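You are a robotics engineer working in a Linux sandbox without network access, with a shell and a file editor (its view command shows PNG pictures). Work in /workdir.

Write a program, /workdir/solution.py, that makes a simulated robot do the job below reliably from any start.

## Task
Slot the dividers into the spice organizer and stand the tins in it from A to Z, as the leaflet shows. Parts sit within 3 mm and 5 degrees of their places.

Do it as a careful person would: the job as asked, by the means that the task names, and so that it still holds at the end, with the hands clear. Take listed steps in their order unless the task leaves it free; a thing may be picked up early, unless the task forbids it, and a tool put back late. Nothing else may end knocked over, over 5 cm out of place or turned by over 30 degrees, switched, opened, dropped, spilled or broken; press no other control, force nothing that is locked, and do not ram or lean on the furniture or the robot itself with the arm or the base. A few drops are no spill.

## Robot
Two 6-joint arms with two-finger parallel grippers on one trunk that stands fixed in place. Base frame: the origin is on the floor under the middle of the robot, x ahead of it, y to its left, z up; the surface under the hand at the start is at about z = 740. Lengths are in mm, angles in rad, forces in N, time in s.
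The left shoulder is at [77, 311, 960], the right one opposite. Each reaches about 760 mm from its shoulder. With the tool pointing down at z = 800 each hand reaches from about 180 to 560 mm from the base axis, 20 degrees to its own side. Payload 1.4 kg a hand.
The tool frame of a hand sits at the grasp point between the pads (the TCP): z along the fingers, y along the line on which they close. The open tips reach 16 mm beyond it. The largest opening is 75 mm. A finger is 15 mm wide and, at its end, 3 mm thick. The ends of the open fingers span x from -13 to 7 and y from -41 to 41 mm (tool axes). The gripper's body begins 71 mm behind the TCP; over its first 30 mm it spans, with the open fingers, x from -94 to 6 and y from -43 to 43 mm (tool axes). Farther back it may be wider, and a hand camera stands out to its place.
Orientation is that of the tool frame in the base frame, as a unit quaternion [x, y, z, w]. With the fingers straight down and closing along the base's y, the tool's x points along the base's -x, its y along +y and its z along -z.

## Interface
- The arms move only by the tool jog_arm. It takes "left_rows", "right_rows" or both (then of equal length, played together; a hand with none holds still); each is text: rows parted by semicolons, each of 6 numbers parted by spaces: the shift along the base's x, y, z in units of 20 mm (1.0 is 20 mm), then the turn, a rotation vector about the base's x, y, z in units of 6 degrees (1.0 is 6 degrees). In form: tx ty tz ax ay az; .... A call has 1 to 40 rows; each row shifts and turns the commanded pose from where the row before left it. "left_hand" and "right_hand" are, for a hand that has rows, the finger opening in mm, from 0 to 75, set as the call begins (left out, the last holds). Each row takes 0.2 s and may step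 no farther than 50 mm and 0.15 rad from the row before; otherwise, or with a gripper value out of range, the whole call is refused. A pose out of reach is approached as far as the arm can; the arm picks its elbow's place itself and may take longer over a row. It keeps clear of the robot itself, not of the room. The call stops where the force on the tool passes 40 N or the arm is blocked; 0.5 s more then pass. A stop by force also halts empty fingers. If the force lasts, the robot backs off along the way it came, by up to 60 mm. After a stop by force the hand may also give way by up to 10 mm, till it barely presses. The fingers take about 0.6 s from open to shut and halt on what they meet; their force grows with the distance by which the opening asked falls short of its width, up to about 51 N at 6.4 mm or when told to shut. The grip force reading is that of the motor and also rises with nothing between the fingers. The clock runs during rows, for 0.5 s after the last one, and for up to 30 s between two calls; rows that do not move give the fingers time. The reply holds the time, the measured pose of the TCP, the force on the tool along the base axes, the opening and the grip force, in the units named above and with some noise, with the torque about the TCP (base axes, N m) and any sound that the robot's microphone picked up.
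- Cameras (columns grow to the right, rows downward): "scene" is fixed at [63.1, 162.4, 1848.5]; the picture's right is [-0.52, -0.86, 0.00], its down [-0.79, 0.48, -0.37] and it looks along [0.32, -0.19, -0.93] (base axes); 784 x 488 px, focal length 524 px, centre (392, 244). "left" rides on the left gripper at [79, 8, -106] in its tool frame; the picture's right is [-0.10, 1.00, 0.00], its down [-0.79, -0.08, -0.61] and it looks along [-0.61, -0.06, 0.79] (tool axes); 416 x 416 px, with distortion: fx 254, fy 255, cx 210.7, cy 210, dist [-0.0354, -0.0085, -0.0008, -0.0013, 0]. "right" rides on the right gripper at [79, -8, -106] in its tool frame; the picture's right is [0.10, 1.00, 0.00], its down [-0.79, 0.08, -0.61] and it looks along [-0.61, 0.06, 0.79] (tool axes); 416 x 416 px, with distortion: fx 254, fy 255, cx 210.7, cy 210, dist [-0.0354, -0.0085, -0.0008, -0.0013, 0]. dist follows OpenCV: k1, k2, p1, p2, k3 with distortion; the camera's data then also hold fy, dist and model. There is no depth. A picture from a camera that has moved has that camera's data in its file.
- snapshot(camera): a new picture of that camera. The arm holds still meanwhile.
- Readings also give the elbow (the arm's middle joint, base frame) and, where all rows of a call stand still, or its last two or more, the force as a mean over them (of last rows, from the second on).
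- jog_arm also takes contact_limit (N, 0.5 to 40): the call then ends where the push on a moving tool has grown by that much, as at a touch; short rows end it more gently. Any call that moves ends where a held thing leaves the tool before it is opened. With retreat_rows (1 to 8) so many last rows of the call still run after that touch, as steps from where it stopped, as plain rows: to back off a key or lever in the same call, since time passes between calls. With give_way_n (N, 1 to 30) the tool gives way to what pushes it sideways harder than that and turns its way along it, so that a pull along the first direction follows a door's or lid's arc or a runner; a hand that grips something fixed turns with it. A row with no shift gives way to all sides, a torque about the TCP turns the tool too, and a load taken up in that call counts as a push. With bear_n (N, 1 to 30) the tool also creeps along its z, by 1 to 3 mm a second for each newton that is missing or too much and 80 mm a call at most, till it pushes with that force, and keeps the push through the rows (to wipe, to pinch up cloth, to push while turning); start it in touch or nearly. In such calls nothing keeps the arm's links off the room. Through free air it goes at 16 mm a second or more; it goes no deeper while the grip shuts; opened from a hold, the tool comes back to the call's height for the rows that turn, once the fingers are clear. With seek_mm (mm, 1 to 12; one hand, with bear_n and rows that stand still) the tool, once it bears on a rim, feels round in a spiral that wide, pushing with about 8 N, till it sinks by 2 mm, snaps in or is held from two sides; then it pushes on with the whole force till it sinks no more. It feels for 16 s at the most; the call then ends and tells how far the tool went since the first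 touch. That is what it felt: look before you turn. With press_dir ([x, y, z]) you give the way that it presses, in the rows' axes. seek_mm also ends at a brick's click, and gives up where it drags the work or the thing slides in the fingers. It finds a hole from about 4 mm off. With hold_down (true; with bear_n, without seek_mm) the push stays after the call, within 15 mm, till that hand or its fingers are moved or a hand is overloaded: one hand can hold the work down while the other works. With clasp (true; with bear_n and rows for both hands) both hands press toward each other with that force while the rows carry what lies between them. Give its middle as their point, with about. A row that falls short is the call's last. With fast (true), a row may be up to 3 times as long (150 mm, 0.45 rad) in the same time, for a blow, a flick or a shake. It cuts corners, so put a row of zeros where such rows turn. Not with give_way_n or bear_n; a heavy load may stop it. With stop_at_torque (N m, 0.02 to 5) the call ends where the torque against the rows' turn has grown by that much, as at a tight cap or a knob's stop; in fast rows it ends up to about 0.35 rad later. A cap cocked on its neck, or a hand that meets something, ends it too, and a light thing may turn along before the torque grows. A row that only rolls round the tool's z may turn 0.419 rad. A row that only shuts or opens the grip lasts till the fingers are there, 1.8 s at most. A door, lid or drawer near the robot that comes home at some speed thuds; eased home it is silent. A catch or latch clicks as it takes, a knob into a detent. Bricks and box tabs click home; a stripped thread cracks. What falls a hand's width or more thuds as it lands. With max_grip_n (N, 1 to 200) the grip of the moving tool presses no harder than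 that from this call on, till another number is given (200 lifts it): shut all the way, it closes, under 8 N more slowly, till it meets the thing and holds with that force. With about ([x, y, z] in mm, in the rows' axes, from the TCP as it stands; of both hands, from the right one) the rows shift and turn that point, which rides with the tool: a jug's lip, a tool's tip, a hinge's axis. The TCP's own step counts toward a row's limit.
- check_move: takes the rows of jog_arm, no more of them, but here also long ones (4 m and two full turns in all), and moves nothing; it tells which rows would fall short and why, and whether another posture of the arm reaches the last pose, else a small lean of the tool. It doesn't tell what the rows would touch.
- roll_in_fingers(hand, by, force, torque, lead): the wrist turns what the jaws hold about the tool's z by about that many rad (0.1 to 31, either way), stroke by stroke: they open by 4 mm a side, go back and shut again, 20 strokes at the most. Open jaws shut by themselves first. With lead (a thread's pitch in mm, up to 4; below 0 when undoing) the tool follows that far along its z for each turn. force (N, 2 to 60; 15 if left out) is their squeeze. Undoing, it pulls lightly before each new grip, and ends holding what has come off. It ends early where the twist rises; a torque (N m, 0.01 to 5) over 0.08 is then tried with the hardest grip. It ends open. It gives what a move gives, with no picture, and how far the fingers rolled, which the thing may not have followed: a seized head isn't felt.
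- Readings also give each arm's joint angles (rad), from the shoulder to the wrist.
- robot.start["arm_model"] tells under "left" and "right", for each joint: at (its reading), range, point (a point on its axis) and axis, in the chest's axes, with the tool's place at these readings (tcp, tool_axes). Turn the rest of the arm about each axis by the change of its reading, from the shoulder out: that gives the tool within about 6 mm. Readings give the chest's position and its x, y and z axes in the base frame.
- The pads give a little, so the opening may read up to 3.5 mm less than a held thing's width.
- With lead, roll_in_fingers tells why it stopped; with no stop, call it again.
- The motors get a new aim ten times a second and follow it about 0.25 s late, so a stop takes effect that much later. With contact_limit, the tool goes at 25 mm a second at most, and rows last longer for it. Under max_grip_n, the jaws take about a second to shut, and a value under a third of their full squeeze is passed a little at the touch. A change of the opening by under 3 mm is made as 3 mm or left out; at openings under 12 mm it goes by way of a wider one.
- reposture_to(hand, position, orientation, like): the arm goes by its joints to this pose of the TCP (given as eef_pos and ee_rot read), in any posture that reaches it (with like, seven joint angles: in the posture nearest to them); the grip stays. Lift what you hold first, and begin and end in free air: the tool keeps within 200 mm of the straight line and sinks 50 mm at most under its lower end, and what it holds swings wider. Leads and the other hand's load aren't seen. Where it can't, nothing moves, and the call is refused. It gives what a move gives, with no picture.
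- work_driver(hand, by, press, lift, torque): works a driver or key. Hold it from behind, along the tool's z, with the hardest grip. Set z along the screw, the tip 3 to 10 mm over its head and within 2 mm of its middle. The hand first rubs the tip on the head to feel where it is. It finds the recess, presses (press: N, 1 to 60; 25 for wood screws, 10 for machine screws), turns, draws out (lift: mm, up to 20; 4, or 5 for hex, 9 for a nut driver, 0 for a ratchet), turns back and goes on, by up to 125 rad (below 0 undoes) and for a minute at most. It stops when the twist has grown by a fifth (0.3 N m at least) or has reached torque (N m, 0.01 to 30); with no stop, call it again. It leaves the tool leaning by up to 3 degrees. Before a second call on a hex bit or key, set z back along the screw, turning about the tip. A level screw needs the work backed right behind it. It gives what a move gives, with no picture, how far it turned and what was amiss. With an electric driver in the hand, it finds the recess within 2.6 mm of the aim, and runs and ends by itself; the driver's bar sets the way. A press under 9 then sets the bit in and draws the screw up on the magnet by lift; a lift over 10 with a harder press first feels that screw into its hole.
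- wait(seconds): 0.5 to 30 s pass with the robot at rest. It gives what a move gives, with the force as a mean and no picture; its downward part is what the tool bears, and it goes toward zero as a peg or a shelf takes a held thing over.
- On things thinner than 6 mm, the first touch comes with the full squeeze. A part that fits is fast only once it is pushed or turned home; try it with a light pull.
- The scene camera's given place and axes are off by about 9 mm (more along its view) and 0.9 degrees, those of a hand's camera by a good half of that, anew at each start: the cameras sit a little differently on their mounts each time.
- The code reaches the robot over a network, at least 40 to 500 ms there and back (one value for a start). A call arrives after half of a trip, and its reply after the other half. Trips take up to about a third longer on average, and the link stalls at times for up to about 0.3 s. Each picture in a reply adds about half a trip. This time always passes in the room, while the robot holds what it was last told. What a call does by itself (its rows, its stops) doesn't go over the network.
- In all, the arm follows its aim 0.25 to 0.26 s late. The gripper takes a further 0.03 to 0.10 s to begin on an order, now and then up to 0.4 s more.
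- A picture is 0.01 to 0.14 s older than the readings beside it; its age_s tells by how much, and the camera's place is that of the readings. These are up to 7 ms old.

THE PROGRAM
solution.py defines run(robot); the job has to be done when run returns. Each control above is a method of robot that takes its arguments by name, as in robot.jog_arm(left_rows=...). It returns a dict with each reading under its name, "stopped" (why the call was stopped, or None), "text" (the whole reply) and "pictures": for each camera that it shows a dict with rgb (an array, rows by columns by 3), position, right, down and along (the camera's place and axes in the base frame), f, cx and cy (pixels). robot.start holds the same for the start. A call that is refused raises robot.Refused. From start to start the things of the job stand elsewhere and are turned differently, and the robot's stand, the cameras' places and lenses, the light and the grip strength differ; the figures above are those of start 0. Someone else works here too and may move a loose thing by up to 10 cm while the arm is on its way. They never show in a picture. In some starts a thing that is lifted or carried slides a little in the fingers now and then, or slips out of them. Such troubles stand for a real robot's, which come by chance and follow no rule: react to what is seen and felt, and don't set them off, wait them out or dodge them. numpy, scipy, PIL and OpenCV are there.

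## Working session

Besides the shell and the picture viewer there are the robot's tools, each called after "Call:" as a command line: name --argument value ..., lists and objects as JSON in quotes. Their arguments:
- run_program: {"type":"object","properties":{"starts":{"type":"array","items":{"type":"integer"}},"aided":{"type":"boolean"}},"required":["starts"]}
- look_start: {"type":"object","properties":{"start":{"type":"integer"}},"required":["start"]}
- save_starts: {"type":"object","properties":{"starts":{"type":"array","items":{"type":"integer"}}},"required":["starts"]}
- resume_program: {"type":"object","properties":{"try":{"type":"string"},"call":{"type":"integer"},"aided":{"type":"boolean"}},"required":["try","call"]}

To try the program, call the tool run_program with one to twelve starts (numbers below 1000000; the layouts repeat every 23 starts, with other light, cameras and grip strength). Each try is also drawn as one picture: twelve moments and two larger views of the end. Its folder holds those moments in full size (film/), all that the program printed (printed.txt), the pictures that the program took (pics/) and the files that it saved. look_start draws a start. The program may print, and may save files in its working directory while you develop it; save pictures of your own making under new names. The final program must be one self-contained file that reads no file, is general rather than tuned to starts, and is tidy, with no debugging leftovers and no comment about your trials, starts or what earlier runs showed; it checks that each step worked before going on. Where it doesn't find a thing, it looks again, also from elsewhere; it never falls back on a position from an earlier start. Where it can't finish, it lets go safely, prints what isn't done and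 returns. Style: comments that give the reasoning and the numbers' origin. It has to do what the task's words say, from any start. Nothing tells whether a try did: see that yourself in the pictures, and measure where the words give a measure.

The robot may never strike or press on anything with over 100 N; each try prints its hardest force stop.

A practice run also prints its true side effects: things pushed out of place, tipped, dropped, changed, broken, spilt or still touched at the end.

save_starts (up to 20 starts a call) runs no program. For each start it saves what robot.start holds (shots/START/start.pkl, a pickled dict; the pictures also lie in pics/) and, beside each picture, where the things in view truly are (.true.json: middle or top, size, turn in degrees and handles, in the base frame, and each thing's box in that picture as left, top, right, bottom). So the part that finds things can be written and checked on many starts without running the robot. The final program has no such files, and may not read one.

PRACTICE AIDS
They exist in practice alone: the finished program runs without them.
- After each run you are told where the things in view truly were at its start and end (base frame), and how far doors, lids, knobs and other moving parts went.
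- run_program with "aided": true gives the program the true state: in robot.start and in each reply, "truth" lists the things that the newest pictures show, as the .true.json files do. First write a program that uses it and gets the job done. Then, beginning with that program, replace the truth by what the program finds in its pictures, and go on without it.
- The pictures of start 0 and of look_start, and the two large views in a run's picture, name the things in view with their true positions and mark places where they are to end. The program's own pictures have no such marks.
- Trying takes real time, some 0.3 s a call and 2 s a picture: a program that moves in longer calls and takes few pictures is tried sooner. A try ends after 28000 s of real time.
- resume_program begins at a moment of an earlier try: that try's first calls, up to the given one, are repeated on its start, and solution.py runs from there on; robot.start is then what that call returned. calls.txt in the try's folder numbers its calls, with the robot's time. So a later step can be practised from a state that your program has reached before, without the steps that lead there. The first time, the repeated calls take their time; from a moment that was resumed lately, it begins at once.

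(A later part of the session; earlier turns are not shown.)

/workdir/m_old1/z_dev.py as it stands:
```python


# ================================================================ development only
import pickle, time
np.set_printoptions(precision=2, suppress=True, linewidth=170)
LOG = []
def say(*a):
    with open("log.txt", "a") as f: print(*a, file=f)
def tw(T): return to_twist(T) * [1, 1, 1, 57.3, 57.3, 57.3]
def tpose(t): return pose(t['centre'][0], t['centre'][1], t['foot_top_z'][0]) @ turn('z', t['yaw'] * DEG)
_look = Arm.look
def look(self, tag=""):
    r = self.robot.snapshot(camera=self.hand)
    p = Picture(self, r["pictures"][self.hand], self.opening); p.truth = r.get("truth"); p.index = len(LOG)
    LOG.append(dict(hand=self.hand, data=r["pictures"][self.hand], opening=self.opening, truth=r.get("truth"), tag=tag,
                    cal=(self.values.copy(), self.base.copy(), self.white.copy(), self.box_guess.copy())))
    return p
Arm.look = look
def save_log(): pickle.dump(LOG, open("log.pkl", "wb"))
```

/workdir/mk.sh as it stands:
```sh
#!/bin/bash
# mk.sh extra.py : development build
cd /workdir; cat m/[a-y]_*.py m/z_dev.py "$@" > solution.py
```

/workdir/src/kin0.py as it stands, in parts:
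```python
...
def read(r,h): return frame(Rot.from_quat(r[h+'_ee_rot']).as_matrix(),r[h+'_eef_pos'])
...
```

```bash
cd /workdir && cat m/c_vision.py
```

```text
# ---------------------------------------------------------------- pictures and edge fitting

def nominal_mount(hand):
    """The camera's pose in the tool frame, as the task gives it."""
    s = SIDE[hand]
    axes = [[-0.0971 * s, -0.787, -0.6092], [0.9953, -0.077 * s, -0.0592 * s], [0, -0.6121, 0.7908]]
    return frame(Rotation.from_matrix(axes).as_matrix(), [79.4, 7.75 * s, -106.3])


# Corners of a finger in the tool frame, y counted outward from its pad, measured in the hand's own
# pictures: the pad's tip, the outer edge that faces the camera, and the pad's far edge.
FINGER_TIP = np.array([[3.7, 0.2, 16.1], [-6.2, 0.0, 15.4]])
FINGER_OUTER = np.array([[5.5, 2.2, 16.0], [5.1, 7.5, -11.2], [5.7, 22.9, -49.4], [12.0, 18.8, -59.9]])
FINGER_INNER = np.array([[-6.2, 0.0, 15.4], [-21.9, 0.1, -3.0], [-40.4, 1.5, -23.1], [-55.5, 2.5, -40.2]])
FINGER_ROOT = np.array([[6.0, 0.0, -71.0], [6.0, 24.0, -71.0], [-80.0, 0.0, -71.0], [-70.0, 24.0, -71.0]])
FINGER_CORNERS = np.vstack([FINGER_TIP, FINGER_OUTER, FINGER_INNER, FINGER_ROOT])


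def on_finger(points, opening, side):
    return (points + [0, opening / 2, 0]) * [1, side, 1]


def corners_of(low, high):
    return np.array(list(product(*zip(low, high))), float)


class Picture:
    """A picture of a hand's camera, with the joint readings and the opening it was taken at."""

    def __init__(self, arm, data, opening):
        self.arm, self.opening = arm, opening
        self.raw = cv2.GaussianBlur(np.asarray(data["rgb"], np.float32), (0, 0), 0.5)
        self.focal = np.array([data["f"], data.get("fy", data["f"])])
        self.centre = np.array([data["cx"], data["cy"]]) - 0.3      # fits best with pixels counted from 0
        self.lens = data.get("dist", [0.0] * 5)
        axes = Rotation.from_matrix(np.transpose([data["right"], data["down"], data["along"]])).as_matrix()
        self.joints = joints_for(arm.hand, frame(axes, data["position"]) @ inverse(nominal_mount(arm.hand)))
        self.develop()

    def develop(self):
        """Work out all that depends on the arm's calibration."""
        self.rgb = self.raw * self.arm.white.astype(np.float32)
        self.tool = self.arm.tool_at(self.joints)
        self.camera = self.tool @ self.arm.mount
        self.covered = np.zeros(self.raw.shape[:2], np.uint8)
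        self.cover_hand(self.tool, self.opening)
        return self

    def cover_part(self, shape, place):
        self.cover(place, corners_of((*-shape.half, 0), (*shape.half, shape.height)))

    def cover_hand(self, tool, opening, sides=(1, -1)):
        for side in sides:
            self.cover(tool, on_finger(FINGER_CORNERS, opening, side))
        self.cover(tool, corners_of((-94, -47, -90), (9, 47, -63)))

    def cover(self, place, corners):
        """Leave out the pixels behind a convex solid with these corners in its own frame."""
        pixels = self.project(apply(inverse(self.camera) @ place, corners))
        hull = cv2.convexHull(np.round(pixels).astype(np.int32))
        cv2.fillConvexPoly(self.covered, hull, 1)
        cv2.polylines(self.covered, [hull], True, 1, 6)

    def project(self, points):
        """Pixels of points in the camera's frame."""
        depth = np.maximum(points[..., 2], 1.0)
        x, y = points[..., 0] / depth, points[..., 1] / depth
        k1, k2, p1, p2, k3 = self.lens
        r = np.minimum(x * x + y * y, 2.0)       # beyond the picture's corner the polynomial folds back
        gain = 1 + r * (k1 + r * (k2 + r * k3))
        bent = np.stack([x * gain + 2 * p1 * x * y + p2 * (r + 2 * x * x),
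                         y * gain + p1 * (r + 2 * y * y) + 2 * p2 * x * y], -1)
        return bent * self.focal + self.centre

    def pixels_of(self, points):
        """Pixels of points in the world; those behind the camera land far outside."""
        local = apply(inverse(self.camera), points)
        return np.where(local[..., 2:] > 20, self.project(local), -1000.0)

    def on_level(self, pixels, z):
        """The points at this height that the pixels show; very far ones for pixels that look past that level."""
        rays = np.concatenate([(pixels - self.centre) / self.focal, np.ones_like(pixels[..., :1])], -1)
        for _ in range(3):
            rays[..., :2] += (pixels - self.project(100 * rays)) / self.focal
        rays = rays @ self.camera[:3, :3].T
        return self.camera[:3, 3] + rays * (z - self.camera[2, 3]) / np.minimum(rays[..., 2:], -0.01)

    def sample(self, pixels, image=None, outside=None):
        """Interpolated values at an array of pixels with two leading axes."""
        border = cv2.BORDER_REPLICATE if outside is None else cv2.BORDER_CONSTANT
        return cv2.remap(self.rgb if image is None else image, pixels.astype(np.float32), None, cv2.INTER_LINEAR,
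                         borderMode=border, borderValue=outside or 0)

    def shows(self, pixels, border=3):
        """Which pixels lie in the picture and beside the gripper."""
        height, width = self.covered.shape
        column, row = np.moveaxis(np.clip(pixels, -1, width + height).astype(int), -1, 0)
        inside = (column >= border) & (row >= border) & (column < width - border) & (row < height - border)
        return inside & (self.covered[row * inside, column * inside] == 0)


def hidden_by(blocks, eye, points):
    """Which points lie behind one of the axis-aligned blocks, each given as (low corner, high corner)."""
    if len(blocks) == 0:
        return np.zeros(len(points), bool)
    blocks, sight = np.asarray(blocks, float), (eye - points + 1e-9)[:, None]
    low = (blocks[:, 0] + 0.05 - points[:, None]) / sight
    high = (blocks[:, 1] - 0.05 - points[:, None]) / sight
    enter, leave = np.minimum(low, high).max(2), np.maximum(low, high).min(2)
    return ((leave > np.maximum(enter, 0)) & (enter < 1)).any(1)


def along_lines(lines, step, margin=1.2):
    """Edge samples (point, direction, way to the thing's own side) on lines (start, end, that way)."""
    samples = []
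    for start, end, inward in lines:
        span = np.subtract(end, start, dtype=float)
        length = np.linalg.norm(span)
        for at in np.linspace(margin, length - margin, max(2, int((length - 2 * margin) / step) + 1)):
            samples.append([start + span * at / length, span / length, inward])
    return np.array(samples, float)


def steps_in(profiles):
    """The change over two pixels, along profiles that are sampled every half pixel."""
    return profiles[:, 4:] - profiles[:, :-4]


def brightness_of(profiles):
    return profiles.mean((1, 2))[:, None] + 15


@dataclass
class Fit:
    pose: np.ndarray             # of the thing, in the camera's frame
    information: np.ndarray      # of a twist in the thing's frame, for edge errors of one pixel
    support: float               # how many edge samples were found where the pose has them
    share: float                 # the same as a share of those that should be seen


def scan_edges(picture, where, shape, reach):
    """For the shape's visible edges: the edge strength across each, and how a twist moves each in the picture."""
    edges = shape.edges(inverse(where)[:3, 3])
    points = apply(where, edges[:, 0])
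    pixels = picture.project(points)
    along, inward = (picture.project(apply(where, edges[:, 0] + 0.5 * edges[:, k])) - pixels for k in (1, 2))
    length = np.linalg.norm(along, axis=1)
    keep = picture.shows(pixels) & (points[:, 2] > 20) & (length > 0.08)
    offsets = np.arange(-reach - 1, reach + 1.01, 0.5)
    if not keep.any():
        return offsets[2:-2], np.zeros((0, len(offsets) - 4)), np.zeros((0, 6))
    points, pixels, along = points[keep], pixels[keep], along[keep] / length[keep, None]
    normals = along[:, ::-1] * [-1, 1]
    normals *= np.sign((inward[keep] * normals).sum(1))[:, None]
    lines = pixels[:, None] + offsets[:, None] * normals[:, None]
    profiles = sum(picture.sample(lines + k * along[:, None]) for k in (-1, 0, 1)) / 3
    strength = shape.strength(profiles) * picture.shows(lines[:, 2:-2], border=1)
    slope = normals * picture.focal / points[:, 2:]
    slope = np.c_[slope, -(slope * points[:, :2]).sum(1) / points[:, 2]] @ where[:3, :3]
    return offsets[2:-2], strength, np.c_[slope, np.cross(edges[keep, 0], slope)]


def search_edges(picture, where, shape, spread, reach=26, tries=1200):
    """The random twist from the spread that lays the shape best on edges, by narrowing draws."""
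    offsets, strength, motion = scan_edges(picture, where, shape, reach)
    random = np.random.default_rng(0)
    draws = random.normal(size=(tries, spread.shape[1]))
    for blur in (4, 3, 2, 1.5, 1):
        smooth = gaussian_filter1d(np.minimum(strength, 1.5), 2 * blur, axis=1, mode="constant") * blur
        at = np.clip(np.rint(2 * (draws @ (motion @ spread).T + reach)).astype(int), 0, len(offsets) - 1)
        score = smooth[np.arange(len(smooth)), at].sum(1) - 0.3 * (draws ** 2).sum(1)
        best = draws[np.argsort(-score)[:40]]
        scatter = random.normal(size=(tries, 40)) @ (best - best.mean(0)) / np.sqrt(80)
        draws = np.vstack([best, best[random.integers(0, 40, tries)] + scatter])
    return best[0]


def fit_edges(picture, guess, shape, spread, search=False, reaches=(6, 4, 3, 2, 2)):
    """Lay a shape on the picture's edges. The columns of spread are the twists of one standard deviation."""
    state = search_edges(picture, guess, shape, spread) if search else np.zeros(spread.shape[1])
    for reach in reaches:
        offsets, strength, motion = scan_edges(picture, guess @ from_twist(spread @ state), shape, reach)
        before, middle, after = strength[:, :-2], strength[:, 1:-1], strength[:, 2:]
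        peaks = middle * ((middle > before) & (middle >= after))
        pick = np.arange(len(peaks)), (peaks * np.exp(-(offsets[1:-1] / reach) ** 2)).argmax(1)
        curve = np.minimum(before[pick] - 2 * middle[pick] + after[pick], -1e-6)
        found = offsets[1:-1][pick[1]] + np.clip(0.25 * (before[pick] - after[pick]) / curve, -0.5, 0.5)
        trust, slopes, step = np.minimum(peaks[pick], 1) ** 2, motion @ spread, np.zeros_like(state)
        for k in range(8):
            weights = trust / (1 + ((found - slopes @ step) / max(0.5 * reach * 0.75 ** k, 0.6)) ** 2) ** 2
            step = np.linalg.solve(slopes.T @ (slopes * weights[:, None]) + np.eye(len(state)),
                                   slopes.T @ (weights * found) - state)
        state = state + step
    return Fit(guess @ from_twist(spread @ state), motion.T @ (motion * weights[:, None]), weights.sum(),
               weights.sum() / max(len(weights), 1))


def spread_of(shift, turn_degrees):
    return np.diag(np.r_[np.broadcast_to(shift, 3), np.broadcast_to(turn_degrees, 3) * DEG])


def colour_ratios(rgb):
    """log(red / green) and log(green / blue): they tell a colour whatever its shading."""
    logs = np.log(np.asarray(rgb, np.float32) + 6)
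    return logs[..., :2] - logs[..., 1:]


# ---------------------------------------------------------------- the shapes that are fitted

class FingerShape:
    """The outline of both fingers in the tool frame."""

    def __init__(self, opening):
        lines = []
        for side in (1, -1):
            for outline, inward in ((FINGER_OUTER[:3], (0, -side, 0)), (FINGER_INNER, (0, side, 0)),
                                    (FINGER_TIP, (0, 0, -1))):
                corners = on_finger(outline, opening, side)
                lines += [(a, b, inward) for a, b in zip(corners, corners[1:])]
        self.samples = along_lines(lines, 2.8)

    def edges(self, eye):
        return self.samples

    @staticmethod
    def strength(profiles):
        return np.maximum(-steps_in(profiles.mean(2)), 0) / brightness_of(profiles) / 0.2


class BoxShape:
    """The organizer's rim, grooves and foot; contents are blocks that may hide them."""

    def __init__(self, contents=()):
        self.blocks, lines = [((*-BOX_HALF, BOX_FEET), (*BOX_HALF, BOX_FLOOR)), *contents], []
        for (low, high), axis in product(contents, (0, 1)):
            if high[axis] - low[axis] < 3 * DIVIDER_HALF:        # a divider: its upper edges count too
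                inward = np.eye(3)[axis]
                start, across = np.r_[low[:2], high[2]], inward * (high - low)
                lines += [(start, high - across, inward), (start + across, high, -inward)]
        for axis, side in product((0, 1), (1, -1)):
            def at(along, out, z):
                return np.array([along, side * out, z] if axis else [side * out, along, z])

            def block(a, b):
                return np.minimum(a, b), np.maximum(a, b)

            outer, end = BOX_HALF[axis], BOX_HALF[1 - axis]
            back, inner = outer - BOX_WALL, outer - BOX_WALL - GROOVE_DEPTH
            self.blocks.append(block(at(-end, back, BOX_FEET), at(end, outer, BOX_RIM)))
            lines += [(at(-end, outer, BOX_RIM), at(end, outer, BOX_RIM), at(0, -1, 0)),
                      (at(-end, outer, BOX_FEET), at(end, outer, BOX_FEET), (0, 0, 1))]
            grooves = GROOVES if axis else np.zeros(1)
            corner = end - BOX_WALL - GROOVE_DEPTH
            for a, b in zip([-corner, *grooves + GROOVE_HALF], [*grooves - GROOVE_HALF, corner]):
                self.blocks.append(block(at(a, inner, BOX_FEET), at(b, back + 1, BOX_RIM)))
                lines.append((at(a, inner, BOX_RIM), at(b, inner, BOX_RIM), at(0, 1, 0)))
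            for groove, way in product(grooves, (1, -1)):
                lip = at(groove + way * GROOVE_HALF, inner, BOX_RIM)
                lines += [(lip, lip + at(0, GROOVE_DEPTH, 0), at(way, 0, 0)), (lip, lip - [0, 0, 36], at(way, 0, 0))]
        for x, y in product((1, -1), (1, -1)):
            lines.append(((*BOX_HALF * [x, y], BOX_FEET), (*BOX_HALF * [x, y], BOX_RIM), (-x, -y, 0)))
        self.samples = along_lines(lines, 4.0)

    def edges(self, eye):
        return self.samples[~hidden_by(self.blocks, eye, self.samples[:, 0])]

    @staticmethod
    def strength(profiles):
        """Wood is redder than what lies around it, and its lit faces more so than its shaded ones."""
        return np.maximum(steps_in(profiles[..., 0] - 0.75 * profiles[..., 2]), 0) / brightness_of(profiles) / 0.2


class DividerShape:
    """A divider's upper face and its outline: short ones are notched from above, the long one from below."""
    height, rounding = DIVIDER_HEIGHT, 0.0

    def __init__(self, long):
        half = LONG_HALF if long else SHORT_HALF
        self.half = np.array([half, DIVIDER_HALF])
        notches = GROOVES if long else np.zeros(1)
        pieces = list(zip([-half, *notches + NOTCH_HALF], [*notches - NOTCH_HALF, half]))
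        middle, top, t = DIVIDER_HEIGHT / 2, DIVIDER_HEIGHT, DIVIDER_HALF
        spans = [(a, b, 0, middle) if long else (a, b, middle, top) for a, b in pieces]
        spans.append((-half, half, middle, top) if long else (-half, half, 0, middle))
        self.blocks = [((a, -t, low), (b, t, high)) for a, b, low, high in spans]
        self.core = np.array([(x, 0, z) for a, b in pieces for x in np.arange(a + 5, b - 4, 5) for z in (15, 25, 35)])
        upper, upper_ends, outline = [], [], []
        for (a, b), s in product([(-half, half)] if long else pieces, (1, -1)):
            upper += [((a, s * t, top), (b, s * t, top), (0, -s, 0))]
            upper_ends += [((b if s > 0 else a, -t, top), (b if s > 0 else a, t, top), (-s, 0, 0))]
        for (a, b), s in product(pieces if long else [(-half, half)], (1, -1)):
            outline += [((a, s * t, 0), (b, s * t, 0), (0, -s, 1))]
        for e, s in product((1, -1), (1, -1)):
            outline += [((e * half, s * t, 0), (e * half, s * t, top), (-e, -s, 0))]
            outline += [((x + e * NOTCH_HALF, s * t, 0 if long else middle),
                         (x + e * NOTCH_HALF, s * t, middle if long else top), (e, -s, 0)) for x in notches]
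        lower_ends = [((e * half, -t, 0), (e * half, t, 0), (-e, 0, 1)) for e in (1, -1)]
        # Seen end on, only the short edges tell the place along its length, so they are sampled closely.
        self.upper = np.vstack([along_lines(upper, 3.0), along_lines(upper_ends, 0.4)])
        self.outline = np.vstack([along_lines(outline, 3.0), along_lines(lower_ends, 0.4)])

    def edges(self, eye):
        # An edge is part of the outline where just one of its two faces is turned to the eye.
        facing = ((eye - self.outline[:, 0]) * self.outline[:, 2] < 0).sum(1)
        samples = np.vstack([self.upper, self.outline[facing == 1]])
        return samples[~hidden_by(self.blocks, eye, samples[:, 0])]

    @staticmethod
    def strength(profiles):
        """The dividers' wood has more red for its green than the tray, the fingers or the organizer.
        Between its own faces, and before other dividers, only the brightness changes."""
        redder = np.maximum(steps_in(profiles[..., 0] - 1.3 * profiles[..., 1]), 0) / 0.12
        return (redder + np.abs(steps_in(profiles.mean(2))) / 0.4) / brightness_of(profiles)

    @staticmethod
    def likeness(rgb):
        """Red wood: the first colour ratio is 0.36 and the second 0.43; the organizer has 0.24 and 0.44 or more."""
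        first, second = np.moveaxis(colour_ratios(rgb), -1, 0)
        return np.clip((first - 0.4 * second - 0.08) / 0.06, 0, 1) * np.clip((second - 0.6 * first) / 0.08, 0, 1)


def ring(radius, z, angles):
    return np.stack(np.broadcast_arrays(radius * np.cos(angles), radius * np.sin(angles), z), -1)


class TinShape:
    """A tin's outline, and the rim of the end that faces the eye. Both rims are bevelled."""
    half, height, rounding = np.full(2, TIN_RADIUS), TIN_HEIGHT, TIN_RADIUS
    RADIUS, BEVEL = TIN_RADIUS - 0.35, 1.7       # as the edges appear in close pictures
    ROUND = np.arange(0, 360, 10) * DEG

    def edges(self, eye):
        toward, grazing = np.arctan2(eye[1], eye[0]), np.arccos(min(1, self.RADIUS / np.hypot(*eye[:2])))
        samples, near = [], np.abs(wrapped(self.ROUND - toward)) < grazing
        for z, up in ((TIN_HEIGHT, 1), (0.0, -1)):
            angles = self.ROUND if (eye[2] - z) * up > 0 else self.ROUND[near]
            outward, along = ring(1, 0, angles), ring(1, 0, angles + np.pi / 2)
            core = ring(self.RADIUS - self.BEVEL, z - up * self.BEVEL, angles)
            # On the outline the bevel is seen edge-on; elsewhere its middle makes the edge.
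            slant, normals = (outward + [0, 0, up]) / np.sqrt(2), np.cross(along, eye - core)
            normals /= np.linalg.norm(normals, axis=1, keepdims=True)
            fit = (normals * slant).sum(1, keepdims=True)
            normals = np.where(np.abs(fit) > np.sqrt(0.5), normals * np.sign(fit), slant)
            samples.append(np.stack([core + self.BEVEL * normals, along, -outward], 1))
        for angle in (toward - grazing, toward + grazing) if grazing else ():
            samples.append([[ring(self.RADIUS, z, angle), (0, 0, 1), ring(-1, 0, angle)] for z in np.arange(4, 68, 4.0)])
        return np.vstack(samples)

    @staticmethod
    def strength(profiles):
        """Tins come in all colours, so any change counts."""
        return np.linalg.norm(steps_in(profiles), axis=2) / brightness_of(profiles) / 0.25


class NearTinShape(TinShape):
    """From near by the bright seam under the lid shows too, and would otherwise be taken for the lid's rim."""
    SEAM = 52.7

    def edges(self, eye):
        angles = np.arctan2(eye[1], eye[0]) + np.linspace(-60, 60, 17) * DEG
        seam = np.stack([ring(TIN_RADIUS, self.SEAM, angles), ring(1, 0, angles + np.pi / 2), ring(0, 1, angles)], 1)
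        return np.vstack([super().edges(eye), seam])

    @staticmethod
    def strength(profiles):
        """Highest on a step, and on the middle of a thin line."""
        lines = np.linalg.norm(2 * profiles[:, 2:-2] - profiles[:, 4:] - profiles[:, :-4], axis=2)
        return np.hypot(TinShape.strength(profiles), 1.3 * lines / brightness_of(profiles) / 0.25)


class LeafletShape:
    """An A3 sheet that leans back on a stand. Its frame lies at the middle of its lower edge, x into the stand."""
    HALF, HEIGHT, LEAN = 210.0, 297.0, turn("y", 30 * DEG)
    strength = staticmethod(TinShape.strength)

    def edges(self, eye):
        left, up = np.array([0, self.HALF, 0]), self.HEIGHT * self.LEAN[:3, 2]
        return along_lines([(-left, left, up), (left, left + up, -left), (-left, up - left, left)], 8.0)


@dataclass
class Partly:
    """What is left to see of a shape behind blocks. The pose is that of the shape in the blocks' frame."""
    shape: object
    blocks: list
    pose: np.ndarray

    def edges(self, eye):
        samples = self.shape.edges(eye)
        return samples[~hidden_by(self.blocks, apply(self.pose, eye), apply(self.pose, samples[:, 0]))]

    def strength(self, profiles):
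        return self.shape.strength(profiles)
```

```bash
cd /workdir && cat m/d_calib.py m/e_find.py m/e_misc.py
```

```text
# ---------------------------------------------------------------- calibration of an arm

class Calibration:
    """Where the tool and its camera truly are for given joint readings.

    The unknowns: an offset of each joint, the sag of four joints under load, the camera's seat on
    its mount, the arm's height over the table, and the organizer's place (x, y, heading).
    """
    OFFSETS, SAG, SEAT, HEIGHT, BOX = slice(0, 6), slice(6, 10), slice(10, 16), 16, slice(17, 20)
    PRIOR = np.r_[np.array([1, 1, 1, 3, 3, 3]) * DEG, np.array([0.15, 0.15, 0.6, 0.6]) * DEG,
                  3, 3, 6, np.full(3, 0.5 * DEG), 5, 40, 40, 8 * DEG]
    JOINT_PLAY = 0.08 * DEG      # what the model leaves unexplained from one pose to the next

    def __init__(self, hand):
        self.hand = hand
        self.forget()

    def forget(self):
        self.values, self.covariance = np.zeros(len(self.PRIOR)), np.diag(self.PRIOR ** 2)
        self.base = np.eye(4)            # lines this arm's world up with the other arm's
        self.white = np.ones(3)
        self.finger_fit, self.box_guess, self.box_fits = None, np.eye(4), {}

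    @property
    def mount(self):
        return nominal_mount(self.hand) @ from_twist(self.values[self.SEAT])

    @property
    def root(self):
        return self.base @ pose(z=self.values[self.HEIGHT])

    @property
    def box(self):
        x, y, heading = self.values[self.BOX]
        return self.base @ self.box_guess @ pose(x, y) @ turn("z", heading)

    def joint_errors(self, joints):
        torques = gravity_torques(joint_frames(self.hand, joints))
        return self.values[self.OFFSETS] + np.r_[0, self.values[self.SAG], 0] * torques

    def tool_at(self, joints):
        return self.root @ forward(self.hand, joints + self.joint_errors(joints))

    def joints_for(self, tool):
        """The joint readings at which the tool truly has this pose (or stack of poses)."""
        true = joints_for(self.hand, inverse(self.root) @ tool)
        if true.ndim > 1:        # near enough for a check of reach
            return true - self.values[self.OFFSETS]
        return true - self.joint_errors(true - self.joint_errors(true))

    def sensitivity(self, joints, thing):
        """How the unknowns, and single joints, shift the camera against a thing, as twists in the thing's frame."""
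        frames = joint_frames(self.hand, joints + self.joint_errors(joints))
        seen = inverse(thing) @ self.root
        by_joint = np.transpose([adjoint(seen @ at)[:, 3 + "xyz".index(axis)] for at, axis in zip(frames, JOINT_AXES)])
        by_seat = adjoint(seen @ frames[-1] @ WRIST_TO_TOOL @ self.mount)
        by_box = -np.eye(6)[:, [0, 1, 5]]
        return np.c_[by_joint, (by_joint * gravity_torques(frames))[:, 1:5], by_seat, np.eye(6)[:, 2], by_box], by_joint

    def box_spread(self, joints):
        """How far the organizer may appear from where it is expected, in the form that fit_edges takes."""
        slopes, _ = self.sensitivity(joints, self.box)
        return np.linalg.cholesky(slopes @ self.covariance @ slopes.T + spread_of(1.5, 0.4) ** 2)

    def solve(self):
        """Robust least squares over the fit of the fingers and all fits of the organizer."""
        for _ in range(6):
            terms = []
            if self.finger_fit is not None:
                slopes = np.zeros((6, len(self.values)))
                slopes[:, self.SEAT] = adjoint(self.mount)
                terms.append((to_twist(self.mount @ self.finger_fit.pose), slopes, self.finger_fit,
                              spread_of(0.3, 0.2) ** 2))
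            for picture, fit in self.box_fits.items():
                slopes, by_joint = self.sensitivity(picture.joints, self.box)
                error = to_twist(inverse(self.box) @ self.tool_at(picture.joints) @ self.mount @ fit.pose)
                terms.append((error, slopes, fit, by_joint @ by_joint.T * self.JOINT_PLAY ** 2))
            normal, pull = np.diag(self.PRIOR ** -2.0), -self.values / self.PRIOR ** 2
            for error, slopes, fit, floor in terms:
                noise = np.linalg.inv(fit.information + np.linalg.inv(spread_of(50, 20) ** 2)) + floor
                doubt = error @ np.linalg.solve(noise + slopes @ self.covariance @ slopes.T, error)
                weight = np.linalg.inv(noise) / max(1, doubt / 25)
                normal += slopes.T @ weight @ slopes
                pull -= slopes.T @ weight @ error
            self.covariance = np.linalg.inv(normal)
            self.values = self.values + self.covariance @ pull

    def learn_white(self, pictures):
        """The table is grey and fills most of the work area, so its median colour gives the cast."""
        x, y = np.meshgrid(np.arange(250, 800, 10), np.arange(-650, 450, 10))
        colours = []
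        for picture in pictures:
            pixels = picture.pixels_of(np.stack([x, y, np.full(x.shape, TABLE_Z)], -1))
            colours.append(picture.sample(pixels, picture.raw)[picture.shows(pixels)])
        ratios = colour_ratios(np.vstack(colours))
        cast = np.median(ratios, 0)
        for width in (0.2, 0.12, 0.08):
            cast = np.median(ratios[np.linalg.norm(ratios - cast, axis=1) < width], 0)
        self.white = np.exp([-cast[0], 0, cast[1]])

    def learn_fingers(self, pictures):
        """In the mean of several pictures only the fingers stay sharp; they show the camera's seat."""
        mean = copy(pictures[0])
        mean.rgb, mean.covered = np.mean([p.develop().rgb for p in pictures], 0), np.zeros_like(mean.covered)
        guess = inverse(nominal_mount(self.hand))
        spread = adjoint(inverse(guess)) @ np.diag(self.PRIOR[self.SEAT])
        fit = fit_edges(mean, guess, FingerShape(mean.opening), spread, search=True)
        if fit.share > 0.4:
            self.finger_fit = fit
            self.solve()

    def fit_box(self, picture, search):
        spread = self.box_spread(picture.joints) if search else spread_of(0.4, 0.1)
        return fit_edges(picture, inverse(picture.develop().camera) @ self.box, EMPTY_BOX, spread, search,
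                         reaches=(10, 6, 4, 3, 2, 2) if search else (3, 2))

    def learn_box(self, close, distant):
        """Learn from pictures of the empty organizer. Returns the share of its edges that each close one confirms.

        A single picture may fit a wrong pose well and mislead the others. So each close one gets its turn
        to come first, and each picture is fitted once more against what the others say.
        """
        prior, outcomes = (self.values, self.covariance), []
        for first in range(len(close)):
            (self.values, self.covariance), self.box_fits = prior, {}
            for picture in 2 * (close[first:] + close[:first] + distant):
                if self.box_fits.pop(picture, None):
                    self.solve()
                fit = self.fit_box(picture, search=True)
                if fit.support > 90 and fit.share > 0.33:
                    self.box_fits[picture] = fit
                    self.solve()
            outcomes.append(([self.fit_box(picture, search=False).share for picture in close], self.values, self.covariance))
            say('  cal', first, np.round(outcomes[-1][0], 2), len(self.box_fits), self.values[:6] / DEG)
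            if min(outcomes[-1][0]) > 0.42:
                break
        shares, self.values, self.covariance = max(outcomes, key=lambda outcome: sum(outcome[0]))
        return np.array(shares)


# ---------------------------------------------------------------- finding things

EMPTY_BOX, TIN_SHAPE, DISTANT_TIN, LEAFLET_SHAPE = BoxShape(), NearTinShape(), TinShape(), LeafletShape()
SHORT_SHAPE, LONG_SHAPE = DividerShape(long=False), DividerShape(long=True)
MAP_X, MAP_Y = (165.0, 900.0), (-850.0, 560.0)      # the part of the table that is searched


def on_table(points):
    x, y = points[..., 0], points[..., 1]
    return (x > MAP_X[0]) & (x < MAP_X[1]) & (y > MAP_Y[0]) & (y < MAP_Y[1])


def table_grid(step, z):
    x, y = np.meshgrid(np.arange(*MAP_X, step), np.arange(*MAP_Y, step), indexing="ij")
    return np.stack([x, y, np.full(x.shape, z)], -1)


def locate(picture, guess, shape, spread, search=True):
    """The pose near the guess at which the shape lies on the picture's edges, and the fit."""
    fit = fit_edges(picture, inverse(picture.camera) @ guess, shape, spread, search)
    say('   fit', type(shape).__name__, getattr(picture, 'index', ''), round(fit.share, 2), round(fit.support), tw(inverse(guess) @ picture.camera @ fit.pose))
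    return picture.camera @ fit.pose, fit


def refined(pictures, guess, shape, spread):
    """The upright pose near the guess on which the three pictures that show it best agree, and how well it fits."""
    def shown(picture):
        eye = apply(inverse(guess), picture.camera[:3, 3])
        return picture.shows(picture.pixels_of(apply(guess, shape.edges(eye)[:, 0]))).sum() / np.linalg.norm(eye)

    found = [locate(picture, guess, shape, spread) for picture in sorted(pictures, key=shown)[-3:]]
    twist = np.median([to_twist(inverse(guess) @ place) for place, _ in found], 0)
    return levelled(guess @ from_twist(twist)), np.median([fit.share for _, fit in found])


def apart(a, b):
    """The distance between two poses, seen from above."""
    return np.linalg.norm(a[..., :2, 3] - b[..., :2, 3], axis=-1)


def within(place, half, points):
    """Which points lie over the rectangle with these half sides round the pose."""
    return (np.abs(apply(inverse(place), points)[..., :2]) < half).all(-1)


def colours_at(picture, points):
    pixels = picture.pixels_of(np.reshape(points, (1, -1, 3)))
    return picture.sample(pixels)[picture.shows(pixels)]


def likeness(rgb, ratios, widths):
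    """1 for the colour with these ratios, falling to 0 for others."""
    return np.exp(-0.5 * (((colour_ratios(rgb) - ratios) / widths) ** 2).sum(-1))


BOX_WOOD = (0.24, 0.62)      # its colour ratios


def guess_box(picture):
    """The place where the organizer's outline best fits yellow wood in this picture, and its score."""
    step = 6.0
    grid = table_grid(step, TABLE_Z + 0.7 * BOX_RIM)
    pixels = picture.pixels_of(grid)
    wood = np.minimum(2 * likeness(picture.sample(pixels), BOX_WOOD, (0.11, 0.2)), 1)
    votes = ((wood - 0.4) * picture.shows(pixels)).astype(np.float32)
    around = np.stack(np.meshgrid(*[np.arange(-40, 41) * step] * 2, indexing="ij"), -1)
    best = (0.0, None)
    for heading in np.arange(0, 180, 4) * DEG:
        outside = (np.abs(around @ turn("z", heading)[:2, :2]) - BOX_HALF).max(-1)
        outline = (outside < 4) - 0.7 * ((outside > 10) & (outside < 34))
        score = cv2.filter2D(votes, -1, outline.astype(np.float32), borderType=cv2.BORDER_CONSTANT)
        at = np.unravel_index(score.argmax(), score.shape)
        if score[at] > best[0]:
            best = (score[at], pose(*grid[at][:2], TABLE_Z) @ turn("z", heading))
    return best


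def carved(pictures, maps, grid):
    """High where the maps of all pictures that show a point of the grid are high there."""
    total, count = np.zeros(grid.shape[:2], np.float32), np.zeros(grid.shape[:2], np.float32)
    for picture, image in zip(pictures, maps):
        pixels = picture.pixels_of(grid)
        weight = picture.shows(pixels) * (300 / np.linalg.norm(grid - picture.camera[:3, 3], axis=-1)) ** 4
        total += weight * np.log(picture.sample(pixels, image) + 0.1)
        count += weight
    return (np.exp(total / (count + 1e-6)) - 0.1).clip(0) * (count > 0.05)


BAR_STEP = 2.5


def bar_scores(image, half_length, half_width, flank):
    """For each point of a map the best match with a bar that has empty flanks, and that bar's heading."""
    step = BAR_STEP
    size = int((half_length + 2 * flank) / step) + 1
    around = np.stack(np.meshgrid(*[np.arange(-size, size + 1) * step] * 2, indexing="ij"), -1)
    best, headings = np.zeros(image.shape, np.float32), np.zeros(image.shape)
    for heading in np.arange(0, np.pi, min(5 / half_length, 0.06)):
        along, across = np.moveaxis(np.abs(around @ turn("z", heading)[:2, :2]), -1, 0)
        core = np.clip(half_width + step / 2 - across, 0, step) * (along < half_length)
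        ends = (across < half_width + step / 2) & (along > half_length + 2) & (along < half_length + 2 * flank)
        sides = (np.abs(across - half_width - flank) < flank / 2) & (along < half_length)
        left = around @ turn("z", heading)[:2, 1] > 0
        bars = [core / core.sum() - 2 * sides * half / sides.sum() - 0.3 * ends / ends.sum() for half in (left, ~left)]
        score = np.minimum(*[cv2.filter2D(image, -1, np.float32(bar), borderType=cv2.BORDER_CONSTANT) for bar in bars])
        headings[score > best] = heading
        best = np.maximum(best, score)
    return best, headings


def red_wood_map(pictures):
    """A grid on the table, and a map of it that is high only where there is red wood at every height of a divider."""
    maps = [DividerShape.likeness(picture.rgb).astype(np.float32) for picture in pictures]
    layers = [carved(pictures, maps, table_grid(BAR_STEP, TABLE_Z + TRAY_FLOOR + z)) for z in (14, 26, 38)]
    return table_grid(BAR_STEP, TABLE_Z + TRAY_FLOOR), np.sqrt(np.prod(layers, 0))


def find_dividers(pictures, grid, wood, shape, most):
    """Poses of standing dividers of this shape, each with a vote from 0 to 1."""
    score, headings = bar_scores(wood, shape.half[0], DIVIDER_HALF, 10.0)
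    found = []
    for _ in range(most + 6):
        at = np.unravel_index(score.argmax(), score.shape)
        if len(found) == most or score[at] < 0.15:
            break
        guess = pose(*grid[at]) @ turn("z", headings[at])
        place, share = refined(pictures, guess, shape, spread_of((4, 2, 1), (0.1, 0.1, 1.5)))
        # Where an end is out of view, this may be a piece of something longer.
        ends = apply(place, [(side * (shape.half[0] + 15), 0, DIVIDER_HEIGHT) for side in (1, -1)])
        whole = sum(picture.shows(picture.pixels_of(ends)) for picture in pictures).min() >= 2
        say('  bar', round(score[at], 2), round(share, 2), whole, place[:3, 3], round(heading_of(place) / DEG))
        if whole and share > 0.3 and score[at] * share > 0.12:
            found.append((place, score[at]))
        score[within(guess, shape.half + [15, 14], grid)] = 0
    return found


def detail_of(picture):
    """From 0 where the picture is plain to 1 on edges and print."""
    grey = cv2.GaussianBlur(np.log(picture.rgb.mean(2) + 15), (0, 0), 0.7)
    detail = np.abs(grey - cv2.GaussianBlur(grey, (0, 0), 1.5))
    grain = np.median(detail[picture.covered == 0])
    return np.clip(detail / max(0.02, 6 * grain) - 0.3, 0, 1)


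def find_leaflet(pictures):
    """The pose at which the sheet covers most print and leaves least outside, by narrowing random draws."""
    prints = [cv2.GaussianBlur(detail_of(picture), (0, 0), 2.5) - 0.2 for picture in pictures]
    half, heights = LeafletShape.HALF, np.linspace(20, LeafletShape.HEIGHT - 45, 7)
    across = np.linspace(12 - half, half - 12, 12)
    sheet, beside = list(product([0], across, heights)), list(product([0], (half + 25, -half - 25), heights))
    points = np.vstack([apply(LeafletShape.LEAN, sheet + beside), [(-35, y, 0) for y in across]])
    signs = np.where(np.arange(len(points)) < len(sheet), 1, -1)
    random = np.random.default_rng(0)
    draws = random.uniform((450, -500, -0.7), (1000, 400, 0.7), (2000, 3))
    for _ in range(6):
        spots, score = apply(pose(*draws.T[:2], TABLE_Z) @ turn("z", draws[:, 2]), points), 0
        for picture, printed in zip(pictures, prints):
            pixels = picture.pixels_of(spots)
            score += (picture.sample(pixels, printed) * picture.shows(pixels)) @ signs
        best = draws[np.argsort(-score)[:25]]
        draws = np.vstack([best, best[random.integers(0, 25, 400)] + random.normal(size=(400, 3)) * best.std(0) / 2])
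    guess = pose(*best[0, :2], TABLE_Z) @ turn("z", best[0, 2])
    return refined(pictures, guess, LEAFLET_SHAPE, spread_of((12, 12, 0.1), (0.1, 0.1, 3)))[0]


def plate_side(pictures, box):
    """The organizer's pose, turned round if need be so that its name plate is on the -y wall.

    The plate is black and 88 x 23 mm. Of the two long walls only one may be in view: then the plate
    is on that one, or else on the other.
    """
    vote = 0.0
    for picture, side in product(pictures, (-1, 1)):
        eye = apply(inverse(box), picture.camera[:3, 3]) - [0, side * BOX_HALF[1], BOX_RIM / 2]
        plate, wall = (colours_at(picture, apply(box, list(product(xs, [side * BOX_HALF[1]], (21, 27, 33)))))
                       for xs in (np.arange(-40, 41, 5), np.r_[-100:-54:5, 55:101:5]))
        if side * eye[1] > 0.25 * np.linalg.norm(eye) and len(plate) > 40 and len(wall) > 25:
            # Wood has much more red than blue, and the plate has none.
            warmth = [np.percentile(colour_ratios(colours).sum(1), 70) for colours in (plate, wall)]
            vote += side * np.clip(1 - 2 * warmth[0] / max(warmth[1], 0.3), -1, 1) * side * eye[1] / np.linalg.norm(eye) ** 3
    say('plate', vote * 1e5)
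    return box @ turn("z", np.pi) if vote > 0 else box


BARE_STEP = 5.0


def plain_table(pictures):
    """The points of a grid on which the table or a tray is bare, and how far each is from anything else."""
    # Beyond the table's edge lies a wooden floor.
    maps = [np.float32((cv2.dilate(detail_of(picture), np.ones((3, 3))) < 0.5) & (colour_ratios(picture.rgb)[..., 0] < 0.15))
            for picture in pictures]
    grid = table_grid(BARE_STEP, TABLE_Z + TRAY_FLOOR / 2)
    bare = np.pad(cv2.medianBlur(np.uint8(carved(pictures, maps, grid) > 0.4), 3), 1)
    return grid, BARE_STEP * cv2.distanceTransform(bare, cv2.DIST_L2, 5)[1:-1, 1:-1]
```

```bash
cd /workdir && cat m/e_tins.py; cat t40.py; nproc; free -g
```

```text
def edge_maps(picture, directions=8):
    """For each direction across an edge, a map of how clearly there is such an edge, from 0 to 1."""
    smooth = cv2.GaussianBlur(picture.rgb, (0, 0), 0.8)
    scale = 8 * (cv2.blur(smooth.mean(2), (7, 7)) + 15)[..., None]
    across, down = (cv2.Sobel(smooth, -1, *order) / scale for order in ((1, 0), (0, 1)))
    slopes = np.array([np.linalg.norm(np.cos(a) * across + np.sin(a) * down, axis=2)
                       for a in np.arange(directions) * np.pi / directions], np.float32)
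    clear = np.clip((slopes - np.roll(slopes, directions // 2, 0) - 0.008) / 0.05, 0, 1)
    return np.array([cv2.GaussianBlur(layer, (0, 0), 0.8) for layer in clear])


def tin_candidates(picture, most=22):
    """The places on the table at which the outline of a standing tin lies best on the picture's edges."""
    maps, eye = edge_maps(picture), picture.camera[:3, 3]
    height, width = picture.covered.shape
    grid = np.stack(np.meshgrid(np.arange(0.0, width, 2), np.arange(0.0, height, 2)), -1)
    lids = picture.on_level(grid, TABLE_Z + TRAY_FLOOR / 2 + TIN_HEIGHT)
    wanted = picture.shows(grid) & on_table(lids) & (np.linalg.norm(lids - eye, axis=-1) < 600)
    lids, scores = lids[wanted][:, None], np.zeros(wanted.shape, np.float32)
    toward = np.arctan2(*np.moveaxis(eye[:2] - lids[..., :2], -1, 0)[::-1])
    # The lid's rim, both sides, and the near half of the foot, with angles counted from the way to the eye.
    angles = np.r_[np.arange(0, 360, 24), [-87] * 3, [87] * 3, -60, -20, 20, 60] * DEG
    depths = np.r_[np.zeros(15), 15, 35, 55, 15, 35, 55, np.full(4, TIN_HEIGHT)]
    points = lids + ring(TinShape.RADIUS, -depths, toward + angles)
    upright = (depths > 0) & (depths < TIN_HEIGHT)
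    pixels = picture.pixels_of(points)
    along = picture.pixels_of(points + ring(1.0 - upright, upright, toward + angles + np.pi / 2)) - pixels
    layer = np.rint(np.arctan2(along[..., 0], -along[..., 1]) * len(maps) / np.pi).astype(int) % len(maps)
    shown = picture.shows(pixels)
    column, row = np.moveaxis(np.rint(pixels).astype(int), -1, 0) * shown
    scores[wanted] = (maps[layer, row, column] * shown).sum(1) / (shown.sum(1) + 5)
    peaks = np.argwhere((scores == maximum_filter(scores, 7)) & (scores > 0.15))
    peaks = peaks[np.argsort(-scores[tuple(peaks.T)])[:most]]
    return [pose(*at[:2], TABLE_Z + TRAY_FLOOR / 2) for at in picture.on_level(grid[tuple(peaks.T)], TABLE_Z + TRAY_FLOOR / 2 + TIN_HEIGHT)]


# The tins from A to Z, as the leaflet lists them. For each: its two colour ratios, then the logarithms
# of how much lighter the print is than the lid, and the lid's lightest part than the tin's side.
SPICES = {"anise": (-0.35, -0.44, 0.6, 1.0), "basil": (-0.42, 0.48, 0.76, 1.2), "chili": (0.88, 0.06, 0.73, 1.1),
          "dill": (-0.7, -0.02, 0.63, 0.9), "fennel": (0.01, -0.01, -0.75, 0.4), "ginger": (0.15, 1.05, -0.85, 0.4),
          "mace": (0.4, -0.18, -0.9, 0.4), "nutmeg": (0.32, 0.23, 1.0, 1.3), "oregano": (-0.02, -0.05, 0.47, 0.85),
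          "pepper": (-0.01, -0.03, 1.3, 1.55), "sumac": (0.33, -0.6, 0.68, 1.1), "turmeric": (0.55, 0.65, -0.55, 0.45)}
LID = np.array([(x, y, TIN_HEIGHT) for x, y in product(np.arange(-16, 17, 1.6), repeat=2) if np.hypot(x, y) < 16])


def read_tin(picture, place):
    """For each spice, how well a tin at this place matches it, from 0 to 1."""
    known = np.array(list(SPICES.values()))

    def hue_misfit(ratios):
        """Glare and blur weaken a colour but keep its hue."""
        strong = np.linalg.norm(known[:, :2], axis=1)
        fade = np.clip(known[:, :2] @ ratios / strong ** 2, 0.65, 1.2)
        return (np.linalg.norm(ratios - fade[:, None] * known[:, :2], axis=1) / (0.06 + 0.1 * strong)) ** 2

    lid = colours_at(picture, apply(place, LID))
    count = len(lid)
    if count < 0.6 * len(LID):
        return np.zeros(len(SPICES))
    # Most of a lid is plain. Sorted by brightness, the plain part lies at one end and the print at the other.
    lid = lid[np.argsort(lid.mean(1))]
    lightest = lid[-count // 16:].mean() + 6
    if lid[count // 20].mean() + lid[-count // 20].mean() < 2 * lid[count // 2].mean():
        lid = lid[::-1]
    plain = lid[count // 10:count * 4 // 10].mean(0)
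    contrast = np.log((lid[-count // 16:].mean() + 6) / (plain.mean() + 6))
    misfit = hue_misfit(colour_ratios(plain)) + (np.log(np.maximum(contrast / known[:, 2], 0.1)) / 0.4) ** 2
    # Above its label the side is plain too; light from the room makes it a little warmer than the lid.
    eye = apply(inverse(place), picture.camera[:3, 3]) - [0, 0, TIN_HEIGHT]
    band = ring(TIN_RADIUS, np.array([48, 57, 60, 63, 66])[:, None], np.arctan2(eye[1], eye[0]) + np.linspace(-1, 1, 11))
    side = colours_at(picture, apply(place, band))
    if len(side) > 15 and np.hypot(*eye[:2]) > TIN_RADIUS + 0.25 * eye[2]:
        side = np.median(side, 0)
        misfit += hue_misfit(colour_ratios(side) - [0.03, 0.06])
        misfit += ((np.log(lightest / (side.mean() + 6)) - known[:, 3]) / 0.22) ** 2
    else:
        misfit *= 1.5
    return (1 + misfit / 10) ** -3


@dataclass
class Sighting:
    pose: np.ndarray
    weight: float                # grows with how large the tin is in the pictures
    votes: np.ndarray            # for each spice


def sight_tins(picture, leaflet):
    """All that looks like a standing tin in one picture, except the tins that are printed on the leaflet."""
    found, to_sheet = [], inverse(leaflet @ LeafletShape.LEAN)
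    sheet = (0, -LeafletShape.HALF, 0), (1, LeafletShape.HALF, LeafletShape.HEIGHT)
    for guess in tin_candidates(picture):
        if hidden_by([sheet], apply(to_sheet, picture.camera[:3, 3]), apply(to_sheet @ guess, [(0, 0, 10)]))[0]:
            continue
        seen = inverse(picture.camera) @ guess
        shape = TIN_SHAPE if np.linalg.norm(seen[:3, 3]) < 260 else DISTANT_TIN
        fit = fit_edges(picture, seen, shape, spread_of((3, 3, 1.5), 0.2), reaches=(4, 2, 2))
        place = pose(*(picture.camera @ fit.pose)[:3, 3])
        clear = np.clip((fit.share - 0.18) / 0.25, 0, 1) * min(1, fit.support / 25)
        found.append(Sighting(place, (400 / np.linalg.norm(fit.pose[:3, 3])) ** 3, clear * read_tin(picture, place)))
    return found


def merged(pictures, sightings):
    """Join the sightings (a list for each picture) of one place; a picture that shows it without a tin counts against."""
    left = sorted(((s, k) for k, found in enumerate(sightings) for s in found), key=lambda e: -e[0].votes.max())
    joined = []
    while left and left[0][0].votes.max() > 0.03:
        first = left[0][0].pose[:3, 3]
        group = {k: s for s, k in left[::-1] if np.linalg.norm(s.pose[:3, 3] - first) < 18}.values()
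        left = [(s, k) for s, k in left if np.linalg.norm(s.pose[:3, 3] - first) > 1.6 * TIN_RADIUS]
        middle = np.average([s.pose[:3, 3] for s in group], 0, [s.weight * s.votes.max() + 1e-9 for s in group])
        lid = (middle + ring(TIN_RADIUS, TIN_HEIGHT, TinShape.ROUND))
        chances = sum((400 / np.linalg.norm(middle - p.camera[:3, 3])) ** 3 for p in pictures if p.shows(p.pixels_of(lid)).all())
        weight = sum(s.weight for s in group)
        joined.append(Sighting(pose(*middle), weight, sum(s.weight * s.votes for s in group) / (max(chances, weight) + 0.3)))
    return joined
from dv import *
from t27 import arms_for,put
from multiprocessing import Pool
def one(i):
    A,P,T=calibrated(i);P=P['left']+P['right'];t0=time.time();SAID.clear()
    class R:
        start={h+'_ee_rot':[0,1,0,0] for h in SIDE}|{h+'_eef_pos':[260,460*SIDE[h],970] for h in SIDE}|{h+'_gripper_width':75 for h in SIDE}
    arms,bench=set_up(R);bench.move_box(tpose(T[0]))
    bench.leaflet,bench.bare=find_leaflet(P),plain_table(P)
    notice_tins(bench,P);notice_dividers(bench,P);t1=time.time()-t0
    miss=[]
    sh=[t for t in T if 'short' in t['name']]
    for p in bench.parts:
        c=[t for t in T if t['name']==p.name]
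        if c and (p.lost or min(apart(p.pose,tpose(t)) for t in c)>8): miss.append(p.name[:5]+('?' if p.lost else '!%d'%min(apart(p.pose,tpose(t)) for t in c)))
    for p in bench.parts:
        c=[t for t in T if t['name']==p.name]
        if 'short' in p.name: c=sh[bench.parts.index(p):]
        if c: p.pose,p.lost=tpose(c[0]),False
    out=[];t0=time.time()
    for part,home in steps_of(bench):
        s=''
        for k in range(3):
            try: m=plan(arms,bench,part,home)
            except Trouble as e: s+='NONE';break
            s+=f"{m.arm.hand[0]}{np.arccos(-m.grip[2,2])/DEG:.0f}/{m.cost:.0f}";part.pose=m.goal
            if m.final: break
            s+='>'
        part.home=home;bench.move_box(bench.box);out.append(s)
    g,d=bench.bare;m=cv2.cvtColor(np.clip((d>0)*90+(d>30)*160,0,255).astype(np.uint8),cv2.COLOR_GRAY2BGR)[::-1,::-1].copy()
    return f'{i%23} {t1:.0f}s {time.time()-t0:.0f}s {miss} '+' '.join(out),m
if __name__=='__main__':
    R=Pool(2).map(one,range(23,46));print('\n'.join(r[0] for r in R));grid([r[1] for r in R],5)
2
               total        used        free      shared  buff/cache   available
Mem:               3           0           3           0           0           3
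Swap:              0           0           0
```

```bash
cd /workdir && ./mk.sh && python3 -c "import ast;ast.parse(open('solution.py').read())"
```

```text
(no output)
```

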